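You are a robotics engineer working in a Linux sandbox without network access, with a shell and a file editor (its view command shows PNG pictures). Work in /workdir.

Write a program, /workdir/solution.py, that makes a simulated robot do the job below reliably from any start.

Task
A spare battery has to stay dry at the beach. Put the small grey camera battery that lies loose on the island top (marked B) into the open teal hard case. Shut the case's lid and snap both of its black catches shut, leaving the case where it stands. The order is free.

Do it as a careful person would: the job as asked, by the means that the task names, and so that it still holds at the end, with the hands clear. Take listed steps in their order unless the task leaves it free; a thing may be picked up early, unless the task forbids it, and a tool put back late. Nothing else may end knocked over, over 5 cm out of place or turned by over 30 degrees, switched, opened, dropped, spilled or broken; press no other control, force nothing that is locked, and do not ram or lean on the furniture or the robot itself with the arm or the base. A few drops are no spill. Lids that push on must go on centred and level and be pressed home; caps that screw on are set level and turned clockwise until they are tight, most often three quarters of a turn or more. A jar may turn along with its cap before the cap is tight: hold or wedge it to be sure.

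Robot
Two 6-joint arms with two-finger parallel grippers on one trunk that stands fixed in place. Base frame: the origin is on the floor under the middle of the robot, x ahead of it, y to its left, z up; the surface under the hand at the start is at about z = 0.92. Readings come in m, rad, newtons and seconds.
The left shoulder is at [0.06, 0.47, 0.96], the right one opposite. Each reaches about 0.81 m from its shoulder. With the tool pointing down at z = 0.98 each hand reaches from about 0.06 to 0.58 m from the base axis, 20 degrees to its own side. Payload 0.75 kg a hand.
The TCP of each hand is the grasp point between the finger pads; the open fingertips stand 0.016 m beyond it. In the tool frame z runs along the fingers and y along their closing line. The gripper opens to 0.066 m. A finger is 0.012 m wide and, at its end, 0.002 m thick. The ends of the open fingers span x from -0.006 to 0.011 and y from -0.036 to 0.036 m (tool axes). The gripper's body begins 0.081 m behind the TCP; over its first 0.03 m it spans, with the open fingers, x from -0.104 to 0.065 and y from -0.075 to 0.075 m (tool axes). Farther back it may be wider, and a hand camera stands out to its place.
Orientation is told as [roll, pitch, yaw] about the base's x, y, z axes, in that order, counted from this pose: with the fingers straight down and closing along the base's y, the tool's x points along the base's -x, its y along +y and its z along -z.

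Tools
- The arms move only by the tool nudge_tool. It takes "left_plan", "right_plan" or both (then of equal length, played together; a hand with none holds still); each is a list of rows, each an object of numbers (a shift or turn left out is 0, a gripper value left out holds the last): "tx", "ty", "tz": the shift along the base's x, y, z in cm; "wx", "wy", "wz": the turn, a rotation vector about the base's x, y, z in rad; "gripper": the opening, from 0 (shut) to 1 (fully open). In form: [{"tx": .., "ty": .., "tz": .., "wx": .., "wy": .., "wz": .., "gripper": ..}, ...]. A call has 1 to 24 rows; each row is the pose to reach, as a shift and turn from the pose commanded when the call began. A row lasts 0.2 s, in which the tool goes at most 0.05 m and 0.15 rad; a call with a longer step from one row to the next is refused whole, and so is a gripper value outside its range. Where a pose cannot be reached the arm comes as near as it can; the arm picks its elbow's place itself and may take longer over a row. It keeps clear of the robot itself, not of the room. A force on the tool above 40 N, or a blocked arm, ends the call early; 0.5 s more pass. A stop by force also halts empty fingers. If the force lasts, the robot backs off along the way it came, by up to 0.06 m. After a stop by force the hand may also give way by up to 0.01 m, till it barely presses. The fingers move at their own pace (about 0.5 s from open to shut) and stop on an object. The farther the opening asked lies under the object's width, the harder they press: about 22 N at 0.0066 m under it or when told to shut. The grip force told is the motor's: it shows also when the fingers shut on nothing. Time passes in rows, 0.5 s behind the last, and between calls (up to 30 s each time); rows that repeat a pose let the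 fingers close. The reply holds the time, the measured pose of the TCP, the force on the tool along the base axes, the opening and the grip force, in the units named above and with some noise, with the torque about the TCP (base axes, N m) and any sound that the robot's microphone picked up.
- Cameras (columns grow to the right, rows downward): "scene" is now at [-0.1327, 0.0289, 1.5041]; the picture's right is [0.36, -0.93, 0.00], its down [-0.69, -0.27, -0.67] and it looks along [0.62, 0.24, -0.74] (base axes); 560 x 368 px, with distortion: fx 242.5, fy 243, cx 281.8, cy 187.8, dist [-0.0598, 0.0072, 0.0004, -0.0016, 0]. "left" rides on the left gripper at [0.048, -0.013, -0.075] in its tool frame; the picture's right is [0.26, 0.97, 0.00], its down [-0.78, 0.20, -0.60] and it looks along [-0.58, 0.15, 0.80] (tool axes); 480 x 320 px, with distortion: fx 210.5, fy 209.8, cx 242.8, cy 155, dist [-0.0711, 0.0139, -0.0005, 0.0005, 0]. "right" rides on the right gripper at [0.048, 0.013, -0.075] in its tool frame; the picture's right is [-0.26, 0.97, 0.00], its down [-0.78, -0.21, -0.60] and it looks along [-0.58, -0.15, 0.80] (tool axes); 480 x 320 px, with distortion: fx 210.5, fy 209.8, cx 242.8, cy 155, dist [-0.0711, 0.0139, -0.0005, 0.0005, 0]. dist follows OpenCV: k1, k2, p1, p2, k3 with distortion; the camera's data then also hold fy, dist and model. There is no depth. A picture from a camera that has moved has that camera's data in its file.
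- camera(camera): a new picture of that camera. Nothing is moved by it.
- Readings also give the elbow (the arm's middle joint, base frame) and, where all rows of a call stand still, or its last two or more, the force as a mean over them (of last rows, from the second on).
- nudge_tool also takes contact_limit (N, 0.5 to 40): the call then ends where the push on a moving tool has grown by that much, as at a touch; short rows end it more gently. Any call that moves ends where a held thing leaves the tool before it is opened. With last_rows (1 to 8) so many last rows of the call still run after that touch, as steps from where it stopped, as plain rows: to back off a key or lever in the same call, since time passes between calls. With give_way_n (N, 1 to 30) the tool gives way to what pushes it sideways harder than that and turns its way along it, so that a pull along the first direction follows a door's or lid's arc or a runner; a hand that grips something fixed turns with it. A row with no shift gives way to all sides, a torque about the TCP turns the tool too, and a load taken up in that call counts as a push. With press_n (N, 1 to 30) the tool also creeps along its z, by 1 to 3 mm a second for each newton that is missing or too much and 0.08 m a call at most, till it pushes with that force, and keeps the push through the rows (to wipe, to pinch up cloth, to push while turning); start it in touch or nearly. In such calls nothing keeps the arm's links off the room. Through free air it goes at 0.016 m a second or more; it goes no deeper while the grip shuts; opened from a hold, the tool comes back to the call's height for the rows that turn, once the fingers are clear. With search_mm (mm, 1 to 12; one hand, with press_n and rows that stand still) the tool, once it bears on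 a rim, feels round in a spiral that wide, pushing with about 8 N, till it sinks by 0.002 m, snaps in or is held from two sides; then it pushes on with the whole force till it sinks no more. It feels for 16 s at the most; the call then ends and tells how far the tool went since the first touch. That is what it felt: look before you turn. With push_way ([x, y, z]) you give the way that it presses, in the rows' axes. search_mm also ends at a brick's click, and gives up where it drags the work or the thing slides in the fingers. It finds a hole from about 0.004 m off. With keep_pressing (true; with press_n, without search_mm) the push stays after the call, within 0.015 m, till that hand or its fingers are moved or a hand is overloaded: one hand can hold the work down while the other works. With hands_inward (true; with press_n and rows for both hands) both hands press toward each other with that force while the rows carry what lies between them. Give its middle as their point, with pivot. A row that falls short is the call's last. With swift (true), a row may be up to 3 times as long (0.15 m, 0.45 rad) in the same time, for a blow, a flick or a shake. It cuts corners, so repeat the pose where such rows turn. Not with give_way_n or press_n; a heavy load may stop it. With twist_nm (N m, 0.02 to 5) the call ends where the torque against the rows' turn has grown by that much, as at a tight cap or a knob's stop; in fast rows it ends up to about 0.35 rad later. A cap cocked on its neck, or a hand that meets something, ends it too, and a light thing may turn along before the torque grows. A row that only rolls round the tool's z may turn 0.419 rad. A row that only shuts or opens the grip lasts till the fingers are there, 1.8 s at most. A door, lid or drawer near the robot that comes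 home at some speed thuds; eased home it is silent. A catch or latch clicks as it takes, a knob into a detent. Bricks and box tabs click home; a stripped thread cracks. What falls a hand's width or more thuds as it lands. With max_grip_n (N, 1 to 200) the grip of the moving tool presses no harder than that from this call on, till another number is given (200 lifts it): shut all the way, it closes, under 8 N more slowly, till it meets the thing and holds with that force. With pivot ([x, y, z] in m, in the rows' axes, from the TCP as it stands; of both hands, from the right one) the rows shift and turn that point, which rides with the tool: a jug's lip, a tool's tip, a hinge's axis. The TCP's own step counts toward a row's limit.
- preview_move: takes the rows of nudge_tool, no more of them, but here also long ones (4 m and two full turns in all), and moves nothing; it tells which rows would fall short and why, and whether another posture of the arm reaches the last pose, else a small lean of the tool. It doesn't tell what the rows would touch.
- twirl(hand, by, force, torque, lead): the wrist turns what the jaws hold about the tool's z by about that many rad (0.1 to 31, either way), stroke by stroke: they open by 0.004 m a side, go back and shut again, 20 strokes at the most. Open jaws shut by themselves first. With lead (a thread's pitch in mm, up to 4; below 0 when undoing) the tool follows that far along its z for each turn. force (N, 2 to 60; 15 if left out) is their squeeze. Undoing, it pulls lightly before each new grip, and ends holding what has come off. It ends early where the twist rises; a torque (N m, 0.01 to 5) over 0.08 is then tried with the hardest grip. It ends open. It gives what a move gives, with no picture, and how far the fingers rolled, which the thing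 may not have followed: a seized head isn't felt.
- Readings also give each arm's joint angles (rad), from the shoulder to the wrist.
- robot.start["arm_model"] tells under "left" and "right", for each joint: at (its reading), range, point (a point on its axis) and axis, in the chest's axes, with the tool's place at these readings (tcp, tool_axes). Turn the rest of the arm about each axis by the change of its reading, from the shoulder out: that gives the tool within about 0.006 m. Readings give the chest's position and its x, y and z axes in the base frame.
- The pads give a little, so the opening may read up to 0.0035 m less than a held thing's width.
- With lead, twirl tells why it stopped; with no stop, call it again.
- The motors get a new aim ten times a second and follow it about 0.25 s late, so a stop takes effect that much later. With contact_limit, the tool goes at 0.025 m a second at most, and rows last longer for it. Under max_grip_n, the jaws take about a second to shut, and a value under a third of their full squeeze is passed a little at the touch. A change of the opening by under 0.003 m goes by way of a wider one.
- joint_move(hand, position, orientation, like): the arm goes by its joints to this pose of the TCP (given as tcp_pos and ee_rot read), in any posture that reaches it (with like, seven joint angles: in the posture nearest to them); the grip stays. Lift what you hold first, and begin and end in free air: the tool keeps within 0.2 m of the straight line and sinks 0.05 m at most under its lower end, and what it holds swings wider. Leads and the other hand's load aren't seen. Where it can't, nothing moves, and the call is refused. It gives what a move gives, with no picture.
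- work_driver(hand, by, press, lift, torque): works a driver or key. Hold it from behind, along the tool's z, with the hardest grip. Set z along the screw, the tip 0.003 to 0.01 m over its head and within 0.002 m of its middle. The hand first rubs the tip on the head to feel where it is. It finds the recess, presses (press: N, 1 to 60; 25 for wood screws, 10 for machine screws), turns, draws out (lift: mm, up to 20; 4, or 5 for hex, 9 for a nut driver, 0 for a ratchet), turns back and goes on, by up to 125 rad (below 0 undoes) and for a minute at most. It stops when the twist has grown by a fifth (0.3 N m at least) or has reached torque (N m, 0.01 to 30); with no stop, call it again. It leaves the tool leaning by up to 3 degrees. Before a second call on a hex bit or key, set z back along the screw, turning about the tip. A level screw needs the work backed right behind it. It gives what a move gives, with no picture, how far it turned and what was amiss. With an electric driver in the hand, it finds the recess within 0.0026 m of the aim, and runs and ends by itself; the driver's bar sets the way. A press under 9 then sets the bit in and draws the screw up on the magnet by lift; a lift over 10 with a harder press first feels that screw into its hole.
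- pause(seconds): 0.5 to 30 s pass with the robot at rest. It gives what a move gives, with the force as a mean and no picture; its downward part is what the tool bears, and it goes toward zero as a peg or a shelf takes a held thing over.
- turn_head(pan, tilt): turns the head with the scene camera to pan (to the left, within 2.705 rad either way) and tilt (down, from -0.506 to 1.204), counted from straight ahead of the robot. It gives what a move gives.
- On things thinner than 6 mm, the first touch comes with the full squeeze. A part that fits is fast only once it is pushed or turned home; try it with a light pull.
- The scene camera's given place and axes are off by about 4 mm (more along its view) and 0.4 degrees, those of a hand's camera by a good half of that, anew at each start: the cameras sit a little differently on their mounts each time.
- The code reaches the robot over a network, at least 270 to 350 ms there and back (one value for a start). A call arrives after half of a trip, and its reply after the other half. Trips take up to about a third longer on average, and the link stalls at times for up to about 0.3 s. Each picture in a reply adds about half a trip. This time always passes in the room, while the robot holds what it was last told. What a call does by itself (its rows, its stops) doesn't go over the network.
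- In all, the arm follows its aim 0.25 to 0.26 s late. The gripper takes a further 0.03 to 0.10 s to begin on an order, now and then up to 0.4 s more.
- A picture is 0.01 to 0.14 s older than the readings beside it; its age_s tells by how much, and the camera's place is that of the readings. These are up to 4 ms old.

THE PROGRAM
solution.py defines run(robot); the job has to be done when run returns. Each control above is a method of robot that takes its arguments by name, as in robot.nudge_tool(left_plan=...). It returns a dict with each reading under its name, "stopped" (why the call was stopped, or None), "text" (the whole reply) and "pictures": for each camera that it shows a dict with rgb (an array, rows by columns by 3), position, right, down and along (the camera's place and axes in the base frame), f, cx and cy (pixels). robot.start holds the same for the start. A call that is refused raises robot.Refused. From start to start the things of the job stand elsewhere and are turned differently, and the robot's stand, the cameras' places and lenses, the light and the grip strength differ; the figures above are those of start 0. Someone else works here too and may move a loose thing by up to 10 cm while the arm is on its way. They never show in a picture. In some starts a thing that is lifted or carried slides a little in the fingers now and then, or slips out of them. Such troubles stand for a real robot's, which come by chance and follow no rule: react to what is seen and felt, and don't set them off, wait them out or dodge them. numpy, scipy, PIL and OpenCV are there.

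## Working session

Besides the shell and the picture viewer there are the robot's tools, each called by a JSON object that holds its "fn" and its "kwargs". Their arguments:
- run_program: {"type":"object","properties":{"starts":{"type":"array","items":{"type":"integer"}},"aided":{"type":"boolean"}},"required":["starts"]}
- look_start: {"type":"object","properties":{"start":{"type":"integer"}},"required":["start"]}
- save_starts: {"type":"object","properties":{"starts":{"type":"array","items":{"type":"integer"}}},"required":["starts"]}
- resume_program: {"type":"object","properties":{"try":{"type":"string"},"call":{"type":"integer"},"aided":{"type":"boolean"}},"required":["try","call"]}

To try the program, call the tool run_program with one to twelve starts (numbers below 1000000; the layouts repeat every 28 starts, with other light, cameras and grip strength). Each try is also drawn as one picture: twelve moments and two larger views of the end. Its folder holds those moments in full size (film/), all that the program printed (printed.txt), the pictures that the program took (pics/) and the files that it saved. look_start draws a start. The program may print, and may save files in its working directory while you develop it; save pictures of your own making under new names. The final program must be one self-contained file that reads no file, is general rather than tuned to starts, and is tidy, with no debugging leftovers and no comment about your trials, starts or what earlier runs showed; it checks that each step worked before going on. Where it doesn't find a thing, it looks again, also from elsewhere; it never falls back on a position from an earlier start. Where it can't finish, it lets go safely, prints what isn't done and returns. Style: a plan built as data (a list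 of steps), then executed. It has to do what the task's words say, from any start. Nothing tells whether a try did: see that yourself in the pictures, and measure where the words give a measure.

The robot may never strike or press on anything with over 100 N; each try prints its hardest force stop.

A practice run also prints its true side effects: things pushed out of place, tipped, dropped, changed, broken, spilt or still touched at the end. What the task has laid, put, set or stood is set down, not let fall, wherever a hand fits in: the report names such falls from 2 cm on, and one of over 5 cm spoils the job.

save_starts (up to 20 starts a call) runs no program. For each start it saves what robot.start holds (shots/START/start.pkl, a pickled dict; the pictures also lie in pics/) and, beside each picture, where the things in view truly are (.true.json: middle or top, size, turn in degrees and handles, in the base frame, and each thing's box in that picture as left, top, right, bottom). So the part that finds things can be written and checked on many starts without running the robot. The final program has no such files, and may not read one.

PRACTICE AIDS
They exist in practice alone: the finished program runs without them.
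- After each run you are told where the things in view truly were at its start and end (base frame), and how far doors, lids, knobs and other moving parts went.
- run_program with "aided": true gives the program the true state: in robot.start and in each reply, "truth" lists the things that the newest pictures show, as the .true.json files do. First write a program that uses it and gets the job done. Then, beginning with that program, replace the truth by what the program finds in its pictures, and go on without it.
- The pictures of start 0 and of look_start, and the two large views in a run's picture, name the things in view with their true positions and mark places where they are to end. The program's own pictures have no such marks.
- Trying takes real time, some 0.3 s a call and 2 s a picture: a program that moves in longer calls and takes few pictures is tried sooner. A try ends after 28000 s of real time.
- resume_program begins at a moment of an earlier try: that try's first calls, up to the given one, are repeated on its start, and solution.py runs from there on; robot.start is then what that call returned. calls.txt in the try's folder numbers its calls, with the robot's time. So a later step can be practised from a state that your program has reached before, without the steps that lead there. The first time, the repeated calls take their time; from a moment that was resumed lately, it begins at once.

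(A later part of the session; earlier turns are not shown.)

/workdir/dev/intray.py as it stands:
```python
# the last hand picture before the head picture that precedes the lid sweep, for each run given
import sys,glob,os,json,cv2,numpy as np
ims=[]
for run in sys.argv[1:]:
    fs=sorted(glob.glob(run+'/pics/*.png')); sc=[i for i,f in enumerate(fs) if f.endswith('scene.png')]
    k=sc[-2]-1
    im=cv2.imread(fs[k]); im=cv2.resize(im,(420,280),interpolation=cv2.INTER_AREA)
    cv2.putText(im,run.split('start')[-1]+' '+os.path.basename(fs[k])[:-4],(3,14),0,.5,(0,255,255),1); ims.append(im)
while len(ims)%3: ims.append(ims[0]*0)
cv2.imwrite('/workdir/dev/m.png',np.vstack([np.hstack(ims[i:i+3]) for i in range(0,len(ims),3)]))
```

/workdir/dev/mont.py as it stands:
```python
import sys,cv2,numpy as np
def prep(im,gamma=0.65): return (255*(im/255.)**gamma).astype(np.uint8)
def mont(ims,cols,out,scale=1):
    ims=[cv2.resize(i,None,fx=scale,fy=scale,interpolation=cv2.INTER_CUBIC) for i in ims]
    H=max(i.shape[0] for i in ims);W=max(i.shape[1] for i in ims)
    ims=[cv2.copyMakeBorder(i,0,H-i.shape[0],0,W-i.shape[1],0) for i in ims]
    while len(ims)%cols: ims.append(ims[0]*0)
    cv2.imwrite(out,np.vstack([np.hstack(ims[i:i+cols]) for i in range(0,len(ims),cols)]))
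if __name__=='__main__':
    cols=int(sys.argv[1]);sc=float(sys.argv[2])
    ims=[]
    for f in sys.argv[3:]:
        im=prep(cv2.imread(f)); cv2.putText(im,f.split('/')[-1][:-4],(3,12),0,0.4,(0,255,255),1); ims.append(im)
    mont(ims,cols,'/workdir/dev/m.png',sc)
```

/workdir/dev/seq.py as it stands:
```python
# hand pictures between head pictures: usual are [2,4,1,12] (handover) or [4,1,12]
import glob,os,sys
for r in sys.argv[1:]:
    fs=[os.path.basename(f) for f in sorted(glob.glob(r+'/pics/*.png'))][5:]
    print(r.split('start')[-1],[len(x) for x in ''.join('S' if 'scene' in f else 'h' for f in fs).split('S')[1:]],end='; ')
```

View /workdir/dev/m042.png

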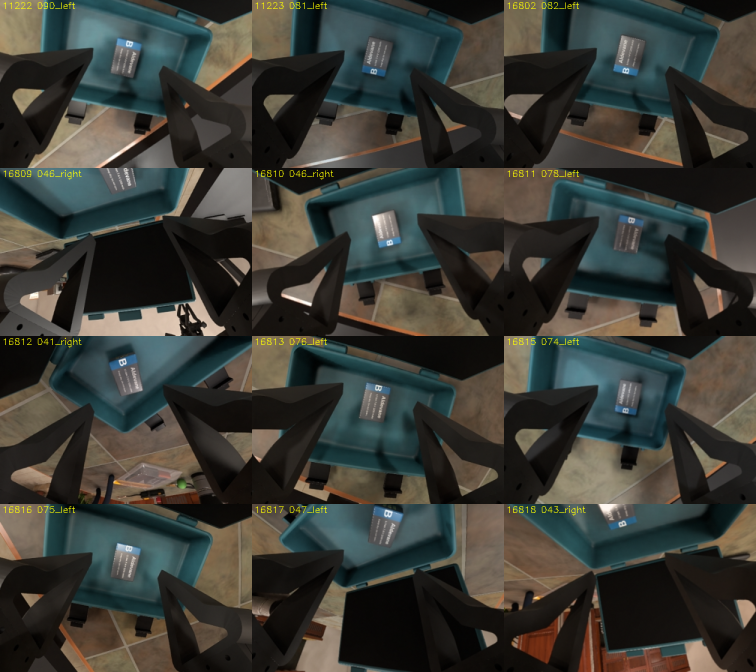

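{"fn": "run_program", "kwargs": {"starts": [19600,19601,19603,19604,19605,19606,19607,19608]}}

```text
start 19600: the program ran to its end; ended at 301 s after 151 calls; force stops 1, the hardest at 40 N; side effects: none; picture: runs/043_start19600/film.png
truly, at the start (base frame, m): camera battery middle [0.345, -0.074, 0.929], turned 77.0 degrees; hard case middle [0.549, 0.234, 0.945], turned 114.0 degrees; hard case lid middle [0.464, 0.197, 1.037], turned to 100.4 degrees (shut 0.0, open 120.0); left case catch middle [0.651, 0.219, 0.948], turned to 80.0 degrees (shut 0.0, open 80.0); right case catch middle [0.607, 0.32, 0.948], turned to 80.0 degrees (shut 0.0, open 80.0); tripod leg middle [0.64, -0.457, 0.95], turned to -0.0 degrees (shut -60.0, open 60.0); tripod leg middle [0.672, -0.442, 0.996], turned to -0.0 degrees (shut -60.0, open 60.0); tripod leg middle [0.705, -0.426, 1.042], turned to -0.0 degrees (shut -60.0, open 60.0); tripod head middle [0.722, -0.434, 1.132], turned to 12.0 degrees (shut -45.0, open 45.0); flexible tripod middle [0.73, -0.422, 1.096], turned -90.0 degrees
truly, at the end (base frame, m): hard case middle [0.554, 0.234, 0.945], turned 113.0 degrees; hard case lid middle [0.551, 0.232, 0.977], turned to -0.0 degrees (shut 0.0, open 120.0); left case catch middle [0.64, 0.211, 0.969], turned to 0.0 degrees (shut 0.0, open 80.0); right case catch middle [0.597, 0.312, 0.969], turned to 0.0 degrees (shut 0.0, open 80.0); wallet middle [0.6, 0.481, 0.929], turned -76.0 degrees; tripod leg middle [0.64, -0.457, 0.95], turned to -0.0 degrees (shut -60.0, open 60.0); tripod leg middle [0.672, -0.442, 0.996], turned to -0.0 degrees (shut -60.0, open 60.0)
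truly, parts that move: hard case lid turns from 0 (shut) to 120 (open) degrees: 100.4 at the start, -0 to 100.4 on the way, -0 at the end; left case catch turns from 0 (shut) to 80 (open) degrees: 80 at the start, 0 to 80 on the way, 0 at the end; right case catch turns from 0 (shut) to 80 (open) degrees: 80 at the start, 0 to 80 on the way, 0 at the end; tripod leg turns from -60 (shut) to 60 (open) degrees: -0 at the start, -0 to -0 on the way, -0 at the end; tripod leg turns from -60 (shut) to 60 (open) degrees: -0 at the start, -0 to -0 on the way, -0 at the end; tripod leg turns from -60 (shut) to 60 (open) degrees: -0 at the start, -0 to -0 on the way, -0 at the end; tripod head turns from -45 (shut) to 45 (open) degrees: 12 at the start, 12 to 12 on the way, 12 at the end; tripod leg turns from -60 (shut) to 60 (open) degrees: -0 at the start, -0 to -0 on the way, -0 at the end
Trying to put the battery into the case: stopped in row 1 (left hand): the force on the tool passed its limit at 40 N (the readings are from after the stop); the commanded pose is now the measured one.
The job is done.

start 19601: the program ran to its end; ended at 224 s after 122 calls; force stops 0; side effects: none; picture: runs/043_start19601/film.png
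truly, at the start (base frame, m): camera battery middle [0.436, -0.179, 0.929], turned 140.0 degrees; hard case middle [0.346, 0.05, 0.945], turned -69.0 degrees; hard case lid middle [0.433, 0.084, 1.037], turned to 100.4 degrees (shut 0.0, open 120.0); left case catch middle [0.245, 0.069, 0.948], turned to 80.0 degrees (shut 0.0, open 80.0); right case catch middle [0.285, -0.033, 0.948], turned to 80.0 degrees (shut 0.0, open 80.0); wallet middle [0.528, 0.34, 0.929], turned -76.0 degrees; tripod leg middle [0.64, -0.457, 0.95], turned to -0.0 degrees (shut -60.0, open 60.0); tripod leg middle [0.672, -0.442, 0.996], turned to -0.0 degrees (shut -60.0, open 60.0); tripod leg middle [0.705, -0.426, 1.042], turned to -0.0 degrees (shut -60.0, open 60.0); tripod head middle [0.722, -0.434, 1.132], turned to 12.0 degrees (shut -45.0, open 45.0); flexible tripod middle [0.73, -0.422, 1.096], turned -90.0 degrees
truly, at the end (base frame, m): hard case middle [0.348, 0.05, 0.945], turned -69.0 degrees; hard case lid middle [0.351, 0.051, 0.977], turned to -0.0 degrees (shut 0.0, open 120.0); left case catch middle [0.262, 0.076, 0.969], turned to 0.0 degrees (shut 0.0, open 80.0); right case catch middle [0.302, -0.026, 0.969], turned to 0.0 degrees (shut 0.0, open 80.0); wallet middle [0.528, 0.34, 0.929], turned -76.0 degrees; tripod leg middle [0.64, -0.457, 0.95], turned to -0.0 degrees (shut -60.0, open 60.0)
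truly, parts that move: hard case lid turns from 0 (shut) to 120 (open) degrees: 100.4 at the start, -0 to 100.4 on the way, -0 at the end; left case catch turns from 0 (shut) to 80 (open) degrees: 80 at the start, 0 to 80 on the way, 0 at the end; right case catch turns from 0 (shut) to 80 (open) degrees: 80 at the start, 0 to 80 on the way, 0 at the end; tripod leg turns from -60 (shut) to 60 (open) degrees: -0 at the start, -0 to -0 on the way, -0 at the end; tripod leg turns from -60 (shut) to 60 (open) degrees: -0 at the start, -0 to -0 on the way, -0 at the end; tripod leg turns from -60 (shut) to 60 (open) degrees: -0 at the start, -0 to -0 on the way, -0 at the end; tripod head turns from -45 (shut) to 45 (open) degrees: 12 at the start, 12 to 12 on the way, 12 at the end; tripod leg turns from -60 (shut) to 60 (open) degrees: 0 at the start, 0 to 0 on the way, 0 at the end
The job is done.

start 19603: the program ran to its end; ended at 232 s after 130 calls; force stops 0; side effects: none; picture: runs/043_start19603/film.png
truly, at the start (base frame, m): camera battery middle [0.433, -0.231, 0.929], turned -12.0 degrees; hard case middle [0.398, -0.041, 0.945], turned 106.0 degrees; hard case lid middle [0.309, -0.066, 1.037], turned to 100.4 degrees (shut 0.0, open 120.0); left case catch middle [0.497, -0.069, 0.948], turned to 80.0 degrees (shut 0.0, open 80.0); right case catch middle [0.467, 0.036, 0.948], turned to 80.0 degrees (shut 0.0, open 80.0); wallet middle [0.554, 0.19, 0.929], turned -76.0 degrees
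truly, at the end (base frame, m): hard case middle [0.399, -0.04, 0.945], turned 106.0 degrees; hard case lid middle [0.395, -0.041, 0.977], turned to -0.0 degrees (shut 0.0, open 120.0); left case catch middle [0.482, -0.074, 0.969], turned to 0.0 degrees (shut 0.0, open 80.0); right case catch middle [0.451, 0.032, 0.969], turned to 0.0 degrees (shut 0.0, open 80.0)
truly, parts that move: hard case lid turns from 0 (shut) to 120 (open) degrees: 100.4 at the start, -0 to 100.4 on the way, -0 at the end; left case catch turns from 0 (shut) to 80 (open) degrees: 80 at the start, 0 to 80 on the way, 0 at the end; right case catch turns from 0 (shut) to 80 (open) degrees: 80 at the start, 0 to 80 on the way, 0 at the end; island top drawer slides from 0 (shut) to 380 (open) mm: 0 at the start, 0 to 0 on the way, 0 at the end; tripod leg turns from -60 (shut) to 60 (open) degrees: 0 at the start, 0 to 0 on the way, 0 at the end; tripod leg turns from -60 (shut) to 60 (open) degrees: -0 at the start, -0 to -0 on the way, -0 at the end; short lens zoom ring turns from 0 (shut) to 80 (open) degrees: 0 at the start, 0 to 0 on the way, 0 at the end
The job is done.

start 19604: the program ran to its end; ended at 206 s after 121 calls; force stops 0; side effects: none; picture: runs/043_start19604/film.png
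truly, at the start (base frame, m): camera battery middle [0.467, -0.003, 0.929], turned 52.0 degrees; hard case middle [0.519, 0.248, 0.945], turned -51.0 degrees; hard case lid middle [0.592, 0.306, 1.037], turned to 100.4 degrees (shut 0.0, open 120.0); left case catch middle [0.416, 0.236, 0.948], turned to 80.0 degrees (shut 0.0, open 80.0); right case catch middle [0.485, 0.15, 0.948], turned to 80.0 degrees (shut 0.0, open 80.0)
truly, at the end (base frame, m): hard case middle [0.521, 0.246, 0.945], turned -51.0 degrees; hard case lid middle [0.524, 0.248, 0.977], turned to -0.0 degrees (shut 0.0, open 120.0); left case catch middle [0.432, 0.245, 0.969], turned to 0.0 degrees (shut 0.0, open 80.0); right case catch middle [0.501, 0.159, 0.969], turned to 0.0 degrees (shut 0.0, open 80.0)
truly, parts that move: hard case lid turns from 0 (shut) to 120 (open) degrees: 100.4 at the start, -0 to 100.4 on the way, -0 at the end; left case catch turns from 0 (shut) to 80 (open) degrees: 80 at the start, 0 to 80 on the way, 0 at the end; right case catch turns from 0 (shut) to 80 (open) degrees: 80 at the start, 0 to 80 on the way, 0 at the end; island top drawer slides from 0 (shut) to 380 (open) mm: 0 at the start, 0 to 0 on the way, 0 at the end; tripod leg turns from -60 (shut) to 60 (open) degrees: 0 at the start, 0 to 0 on the way, 0 at the end; tripod leg turns from -60 (shut) to 60 (open) degrees: -0 at the start, -0 to -0 on the way, -0 at the end; tripod leg turns from -60 (shut) to 60 (open) degrees: -0 at the start, -0 to -0 on the way, -0 at the end; tripod leg turns from -60 (shut) to 60 (open) degrees: -0 at the start, -0 to -0 on the way, -0 at the end
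The job is done.

start 19605: the program ran to its end; ended at 438 s after 216 calls; force stops 0; side effects: none; picture: runs/043_start19605/film.png
truly, at the start (base frame, m): camera battery middle [0.603, -0.029, 0.929], turned 82.0 degrees; hard case middle [0.383, 0.118, 0.945], turned -125.0 degrees; hard case lid middle [0.459, 0.065, 1.037], turned to 100.4 degrees (shut 0.0, open 120.0); left case catch middle [0.342, 0.213, 0.948], turned to 80.0 degrees (shut 0.0, open 80.0); right case catch middle [0.279, 0.123, 0.948], turned to 80.0 degrees (shut 0.0, open 80.0); tripod leg middle [0.64, -0.457, 0.95], turned to -0.0 degrees (shut -60.0, open 60.0); tripod leg middle [0.672, -0.442, 0.996], turned to -0.0 degrees (shut -60.0, open 60.0); tripod leg middle [0.705, -0.426, 1.042], turned to -0.0 degrees (shut -60.0, open 60.0); tripod head middle [0.722, -0.434, 1.132], turned to 12.0 degrees (shut -45.0, open 45.0); flexible tripod middle [0.73, -0.422, 1.096], turned -90.0 degrees; wallet middle [0.6, 0.456, 0.929], turned -76.0 degrees
truly, at the end (base frame, m): hard case middle [0.383, 0.113, 0.945], turned -124.0 degrees; hard case lid middle [0.387, 0.111, 0.977], turned to -0.0 degrees (shut 0.0, open 120.0); left case catch middle [0.357, 0.198, 0.969], turned to 0.0 degrees (shut 0.0, open 80.0); right case catch middle [0.294, 0.107, 0.969], turned to 0.0 degrees (shut 0.0, open 80.0); wallet middle [0.6, 0.456, 0.929], turned -76.0 degrees; tripod leg middle [0.64, -0.457, 0.95], turned to -0.0 degrees (shut -60.0, open 60.0); tripod leg middle [0.672, -0.442, 0.996], turned to -0.0 degrees (shut -60.0, open 60.0)
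truly, parts that move: hard case lid turns from 0 (shut) to 120 (open) degrees: 100.4 at the start, -0 to 100.8 on the way, -0 at the end; left case catch turns from 0 (shut) to 80 (open) degrees: 80 at the start, 0 to 80 on the way, 0 at the end; right case catch turns from 0 (shut) to 80 (open) degrees: 80 at the start, 0 to 80 on the way, 0 at the end; tripod leg turns from -60 (shut) to 60 (open) degrees: -0 at the start, -0 to -0 on the way, -0 at the end; tripod leg turns from -60 (shut) to 60 (open) degrees: -0 at the start, -0 to -0 on the way, -0 at the end; tripod leg turns from -60 (shut) to 60 (open) degrees: -0 at the start, -0 to -0 on the way, -0 at the end; tripod head turns from -45 (shut) to 45 (open) degrees: 12 at the start, 12 to 12 on the way, 12 at the end; island top drawer slides from 0 (shut) to 380 (open) mm: 0 at the start, 0 to 0 on the way, 0 at the end
Trying to put the battery into the case: the battery has been moved.
Trying to put the battery into the case: the right arm does not reach that far.
The job is done.

start 19606: the program ran to its end; ended at 258 s after 146 calls; force stops 0; side effects: none; picture: runs/043_start19606/film.png
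truly, at the start (base frame, m): camera battery middle [0.541, -0.222, 0.929], turned -59.0 degrees; hard case middle [0.457, 0.015, 0.945], turned -145.0 degrees; hard case lid middle [0.51, -0.061, 1.037], turned to 100.4 degrees (shut 0.0, open 120.0); left case catch middle [0.452, 0.119, 0.948], turned to 80.0 degrees (shut 0.0, open 80.0); right case catch middle [0.362, 0.056, 0.948], turned to 80.0 degrees (shut 0.0, open 80.0); tripod leg middle [0.64, -0.357, 0.95], turned to -0.0 degrees (shut -60.0, open 60.0); tripod leg middle [0.672, -0.342, 0.996], turned to -0.0 degrees (shut -60.0, open 60.0); wallet middle [0.6, 0.27, 0.929], turned -76.0 degrees; tripod head middle [0.722, -0.334, 1.132], turned to 12.0 degrees (shut -45.0, open 45.0); tripod leg middle [0.705, -0.326, 1.042], turned to -0.0 degrees (shut -60.0, open 60.0)
truly, at the end (base frame, m): hard case middle [0.459, 0.015, 0.945], turned -146.0 degrees; hard case lid middle [0.461, 0.012, 0.977], turned to -0.0 degrees (shut 0.0, open 120.0); left case catch middle [0.465, 0.104, 0.969], turned to 0.1 degrees (shut 0.0, open 80.0); right case catch middle [0.374, 0.042, 0.969], turned to 0.0 degrees (shut 0.0, open 80.0); tripod leg middle [0.64, -0.357, 0.95], turned to -0.0 degrees (shut -60.0, open 60.0)
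truly, parts that move: hard case lid turns from 0 (shut) to 120 (open) degrees: 100.4 at the start, -0 to 100.4 on the way, -0 at the end; left case catch turns from 0 (shut) to 80 (open) degrees: 80 at the start, 0.1 to 80 on the way, 0.1 at the end; right case catch turns from 0 (shut) to 80 (open) degrees: 80 at the start, 0 to 80 on the way, 0 at the end; tripod leg turns from -60 (shut) to 60 (open) degrees: -0 at the start, -0 to -0 on the way, -0 at the end; tripod leg turns from -60 (shut) to 60 (open) degrees: -0 at the start, -0 to -0 on the way, -0 at the end; tripod head turns from -45 (shut) to 45 (open) degrees: 12 at the start, 12 to 12 on the way, 12 at the end; tripod leg turns from -60 (shut) to 60 (open) degrees: -0 at the start, -0 to -0 on the way, -0 at the end; tripod leg turns from -60 (shut) to 60 (open) degrees: -0 at the start, -0 to -0 on the way, -0 at the end
The job is done.

start 19607: the program ran to its end; ended at 257 s after 149 calls; force stops 0; side effects: none; picture: runs/043_start19607/film.png
truly, at the start (base frame, m): camera battery middle [0.57, 0.033, 0.929], turned -34.0 degrees; hard case middle [0.502, 0.197, 0.945], turned -155.0 degrees; hard case lid middle [0.542, 0.113, 1.037], turned to 100.4 degrees (shut 0.0, open 120.0); left case catch middle [0.514, 0.299, 0.948], turned to 80.0 degrees (shut 0.0, open 80.0); right case catch middle [0.415, 0.252, 0.948], turned to 80.0 degrees (shut 0.0, open 80.0)
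truly, at the end (base frame, m): hard case middle [0.503, 0.196, 0.945], turned -155.0 degrees; hard case lid middle [0.505, 0.192, 0.977], turned to -0.0 degrees (shut 0.0, open 120.0); left case catch middle [0.524, 0.283, 0.969], turned to 0.0 degrees (shut 0.0, open 80.0); right case catch middle [0.424, 0.236, 0.969], turned to 0.0 degrees (shut 0.0, open 80.0)
truly, parts that move: hard case lid turns from 0 (shut) to 120 (open) degrees: 100.4 at the start, -0 to 100.4 on the way, -0 at the end; left case catch turns from 0 (shut) to 80 (open) degrees: 80 at the start, 0 to 80 on the way, 0 at the end; right case catch turns from 0 (shut) to 80 (open) degrees: 80 at the start, 0 to 80 on the way, 0 at the end; island top drawer slides from 0 (shut) to 380 (open) mm: 0 at the start, 0 to 0 on the way, 0 at the end; tripod leg turns from -60 (shut) to 60 (open) degrees: 0 at the start, 0 to 0 on the way, 0 at the end; tripod leg turns from -60 (shut) to 60 (open) degrees: -0 at the start, -0 to -0 on the way, -0 at the end; tripod leg turns from -60 (shut) to 60 (open) degrees: 0 at the start, 0 to 0 on the way, 0 at the end
The job is done.

start 19608: the program ran to its end; ended at 285 s after 150 calls; force stops 0; side effects: none; picture: runs/043_start19608/film.png
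truly, at the start (base frame, m): camera battery middle [0.43, -0.166, 0.929], turned 157.0 degrees; hard case middle [0.429, 0.059, 0.945], turned 168.0 degrees; hard case lid middle [0.41, -0.032, 1.037], turned to 100.4 degrees (shut 0.0, open 120.0); left case catch middle [0.501, 0.133, 0.948], turned to 80.0 degrees (shut 0.0, open 80.0); right case catch middle [0.394, 0.156, 0.948], turned to 80.0 degrees (shut 0.0, open 80.0); tripod leg middle [0.64, -0.557, 0.95], turned to -0.0 degrees (shut -60.0, open 60.0); tripod leg middle [0.672, -0.542, 0.996], turned to -0.0 degrees (shut -60.0, open 60.0); tripod leg middle [0.705, -0.526, 1.042], turned to -0.0 degrees (shut -60.0, open 60.0); tripod head middle [0.722, -0.534, 1.132], turned to 12.0 degrees (shut -45.0, open 45.0); wallet middle [0.6, 0.279, 0.929], turned -76.0 degrees; flexible tripod middle [0.73, -0.522, 1.096], turned -90.0 degrees; tripod leg middle [0.732, -0.485, 1.046], turned to -0.0 degrees (shut -60.0, open 60.0)
truly, at the end (base frame, m): hard case middle [0.433, 0.058, 0.945], turned 167.0 degrees; hard case lid middle [0.432, 0.054, 0.977], turned to -0.0 degrees (shut 0.0, open 120.0); left case catch middle [0.502, 0.114, 0.969], turned to 0.0 degrees (shut 0.0, open 80.0); right case catch middle [0.395, 0.139, 0.969], turned to 0.0 degrees (shut 0.0, open 80.0); tripod leg middle [0.64, -0.557, 0.95], turned to -0.0 degrees (shut -60.0, open 60.0); tripod leg middle [0.672, -0.542, 0.996], turned to -0.0 degrees (shut -60.0, open 60.0)
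truly, parts that move: hard case lid turns from 0 (shut) to 120 (open) degrees: 100.4 at the start, -0 to 100.4 on the way, -0 at the end; left case catch turns from 0 (shut) to 80 (open) degrees: 80 at the start, 0 to 80 on the way, 0 at the end; right case catch turns from 0 (shut) to 80 (open) degrees: 80 at the start, 0 to 80 on the way, 0 at the end; tripod leg turns from -60 (shut) to 60 (open) degrees: -0 at the start, -0 to -0 on the way, -0 at the end; tripod leg turns from -60 (shut) to 60 (open) degrees: -0 at the start, -0 to -0 on the way, -0 at the end; tripod leg turns from -60 (shut) to 60 (open) degrees: -0 at the start, -0 to -0 on the way, -0 at the end; tripod head turns from -45 (shut) to 45 (open) degrees: 12 at the start, 12 to 12 on the way, 12 at the end; tripod leg turns from -60 (shut) to 60 (open) degrees: -0 at the start, -0 to -0 on the way, -0 at the end
The job is done.
```

```bash
cd /workdir && cmp solution.py dev/final_041.py; python3 dev/seq.py runs/043_start*; echo; for s in 19600 19605; do echo $s $(ls runs/043_start$s/pics/*.png | xargs -n1 basename | sed 's/.png//;s/_left/L/;s/_right/R/;s/_scene/S/' | head -26); done; python3 dev/intray.py runs/043_start* && python3 -c "
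import cv2; im=cv2.imread('dev/m.png'); cv2.imwrite('dev/m043.png',cv2.resize(im,None,fx=.6,fy=.6,interpolation=cv2.INTER_AREA))"
```

```text
19600 [2, 4, 1, 12]; 19601 [4, 1, 12]; 19603 [4, 1, 12]; 19604 [4, 1, 12]; 19605 [8, 2, 5, 4, 1, 12]; 19606 [2, 4, 1, 12]; 19607 [2, 4, 1, 12]; 19608 [2, 4, 1, 12]; 
19600 000L 000R 000S 006L 007R 009S 013L 017L 032S 038L 042L 058L 076L 081S 084L 096S 099L 103L 115L 117L 122L 137L 140L 144L 156L 158L
19605 000L 000R 000S 006L 007R 009S 013L 020R 023R 030L 033L 040R 043R 046R 052S 056R 060R 082S 086L 088L 094R 097R 100R 124S 127L 131L
```

View /workdir/dev/m043.png

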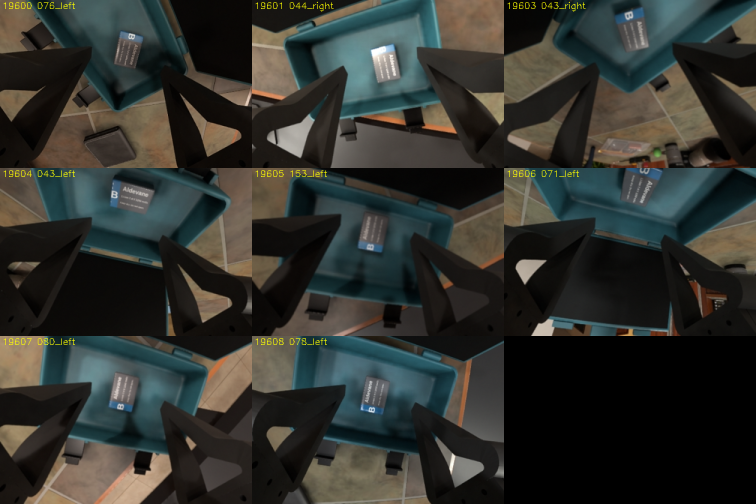

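```bash
cd /workdir && cmp solution.py dev/final_041.py && echo same && ls runs | tail -20
```

```text
same
041_start11222
041_start11223
041_start16802
042_start16809
042_start16810
042_start16811
042_start16812
042_start16813
042_start16815
042_start16816
042_start16817
042_start16818
043_start19600
043_start19601
043_start19603
043_start19604
043_start19605
043_start19606
043_start19607
043_start19608
```

```bash
cd /workdir && for d in runs/043_start19600 runs/043_start19605; do echo == $d; ls $d; cat $d/printed.txt; ls $d/pics | grep png | tr '\n' ' '; echo; done
```

```text
== runs/043_start19600
calls.txt
film
film.png
pics
printed.txt
solution.py
Trying to put the battery into the case: stopped in row 1 (left hand): the force on the tool passed its limit at 40 N (the readings are from after the stop); the commanded pose is now the measured one.
The job is done.
000_left.png 000_right.png 000_scene.png 006_left.png 007_right.png 009_scene.png 013_left.png 017_left.png 032_scene.png 038_left.png 042_left.png 058_left.png 076_left.png 081_scene.png 084_left.png 096_scene.png 099_left.png 103_left.png 115_left.png 117_left.png 122_left.png 137_left.png 140_left.png 144_left.png 156_left.png 158_left.png 163_left.png 176_left.png 
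== runs/043_start19605
calls.txt
film
film.png
pics
printed.txt
solution.py
Trying to put the battery into the case: the battery has been moved.
Trying to put the battery into the case: the right arm does not reach that far.
The job is done.
000_left.png 000_right.png 000_scene.png 006_left.png 007_right.png 009_scene.png 013_left.png 020_right.png 023_right.png 030_left.png 033_left.png 040_right.png 043_right.png 046_right.png 052_scene.png 056_right.png 060_right.png 082_scene.png 086_left.png 088_left.png 094_right.png 097_right.png 100_right.png 124_scene.png 127_left.png 131_left.png 141_left.png 153_left.png 158_scene.png 162_right.png 173_scene.png 176_left.png 179_left.png 193_left.png 196_left.png 200_left.png 213_left.png 215_left.png 218_left.png 231_left.png 233_left.png 237_left.png 250_left.png 
```

```bash
cd /workdir && sed -n 1,45p runs/043_start19600/calls.txt | cut -c1-260; echo; sed -n 1,125p runs/043_start19605/calls.txt | cut -c1-140
```

```text
1 2.2 s nudge_tool
2 4.2 s nudge_tool
3 6.6 s nudge_tool
4 7.9 s nudge_tool
5 8.3 s camera
6 8.9 s camera
7 10.6 s turn_head
8 11.0 s camera
9 28.4 s nudge_tool
10 31.9 s nudge_tool
11 32.2 s camera
12 34.7 s nudge_tool
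13 36.0 s nudge_tool
14 36.3 s camera
15 39.0 s nudge_tool
16 40.1 s nudge_tool
17 41.2 s nudge_tool
18 42.6 s nudge_tool
19 44.3 s nudge_tool
20 45.7 s nudge_tool
21 47.0 s nudge_tool
22 48.2 s nudge_tool
23 49.7 s nudge_tool
24 54.4 s nudge_tool
25 56.8 s nudge_tool
26 57.2 s camera
27 76.5 s nudge_tool
28 82.2 s nudge_tool
29 83.5 s nudge_tool
30 83.8 s camera
31 91.8 s nudge_tool
32 93.2 s nudge_tool
33 93.6 s camera
34 100.8 s nudge_tool
35 102.1 s nudge_tool
36 103.4 s nudge_tool
37 104.8 s nudge_tool
38 106.7 s nudge_tool
39 108.4 s nudge_tool
40 110.1 s nudge_tool
41 111.8 s nudge_tool
42 113.4 s nudge_tool
43 120.5 s nudge_tool
44 123.5 s nudge_tool
45 123.9 s camera

1 2.2 s nudge_tool
2 4.2 s nudge_tool
3 6.6 s nudge_tool
4 7.6 s nudge_tool
5 8.0 s camera
6 8.6 s camera
7 10.3 s turn_head
8 10.6 s camera
9 14.3 s nudge_tool
10 17.0 s nudge_tool
11 17.4 s camera
12 24.5 s nudge_tool
13 26.4 s nudge_tool
14 28.7 s nudge_tool
15 31.4 s nudge_tool
16 31.7 s camera
17 37.8 s nudge_tool
18 38.2 s camera
19 43.0 s nudge_tool
20 45.2 s nudge_tool
21 47.5 s nudge_tool
22 50.5 s nudge_tool
23 50.9 s camera
24 56.6 s nudge_tool
25 57.0 s camera
26 62.7 s nudge_tool
27 65.4 s nudge_tool
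28 67.0 s nudge_tool
29 69.7 s nudge_tool
30 70.1 s camera
31 75.5 s nudge_tool
32 75.8 s camera
33 84.7 s nudge_tool
34 85.0 s camera
35 87.5 s nudge_tool
36 89.0 s nudge_tool
37 94.1 s nudge_tool
38 95.7 s nudge_tool
39 96.1 s camera
40 102.7 s nudge_tool
41 106.6 s nudge_tool
42 106.9 s camera
43 109.5 s nudge_tool
44 110.8 s nudge_tool
45 111.1 s camera
46 113.6 s nudge_tool
47 115.1 s nudge_tool
48 116.4 s nudge_tool
49 117.6 s nudge_tool
50 119.3 s nudge_tool
51 124.3 s nudge_tool
52 125.6 s nudge_tool
53 126.7 s nudge_tool
54 127.9 s nudge_tool
55 129.4 s nudge_tool
56 130.7 s nudge_tool
57 132.1 s nudge_tool
58 134.2 s nudge_tool
59 135.9 s nudge_tool
60 137.1 s nudge_tool
61 143.0 s nudge_tool
62 145.4 s nudge_tool
63 145.8 s camera
64 149.6 s nudge_tool
65 153.7 s nudge_tool
66 154.1 s camera
67 159.4 s nudge_tool
68 159.7 s camera
69 166.2 s nudge_tool
70 168.0 s nudge_tool
71 170.7 s nudge_tool
72 173.7 s nudge_tool
73 174.1 s camera
74 183.1 s nudge_tool
75 183.5 s camera
76 186.3 s nudge_tool
77 187.6 s nudge_tool
78 187.9 s camera
79 190.3 s nudge_tool
80 191.6 s nudge_tool
81 192.8 s nudge_tool
82 194.1 s nudge_tool
83 195.9 s nudge_tool
84 197.3 s nudge_tool
85 203.3 s nudge_tool
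86 204.3 s nudge_tool
87 205.6 s nudge_tool
88 206.7 s nudge_tool
89 208.1 s nudge_tool
90 209.5 s nudge_tool
91 210.8 s nudge_tool
92 212.1 s nudge_tool
93 213.4 s nudge_tool
94 214.9 s nudge_tool
95 216.2 s nudge_tool
96 217.2 s nudge_tool
97 222.7 s nudge_tool
98 225.9 s nudge_tool
99 226.2 s camera
100 232.1 s nudge_tool
101 237.8 s nudge_tool
102 238.2 s camera
103 241.0 s nudge_tool
104 242.3 s nudge_tool
105 242.6 s camera
106 245.3 s nudge_tool
107 246.6 s nudge_tool
108 248.0 s nudge_tool
109 249.5 s nudge_tool
110 250.8 s nudge_tool
111 252.6 s nudge_tool
112 254.0 s nudge_tool
113 259.0 s nudge_tool
114 259.3 s camera
115 260.9 s nudge_tool
116 262.3 s nudge_tool
117 263.8 s nudge_tool
118 265.2 s nudge_tool
119 266.4 s nudge_tool
120 267.7 s nudge_tool
121 269.4 s nudge_tool
122 270.9 s nudge_tool
123 272.1 s nudge_tool
124 273.4 s nudge_tool
125 273.7 s camera
```

```bash
cd /workdir && P=runs/043_start19600/pics && python3 dev/mont.py 3 1.0 $P/009_scene.png $P/013_left.png $P/017_left.png $P/032_scene.png $P/038_left.png $P/042_left.png && cp dev/m.png dev/m19600.png; P=runs/043_start19605/pics; python3 dev/mont.py 4 0.9 $P/000_scene.png $P/009_scene.png $P/013_left.png $P/020_right.png $P/023_right.png $P/030_left.png $P/033_left.png $P/040_right.png $P/043_right.png $P/046_right.png $P/052_scene.png $P/056_right.png $P/060_right.png $P/082_scene.png $P/094_right.png $P/097_right.png && cp dev/m.png dev/m19605.png
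```

```text
(no output)
```

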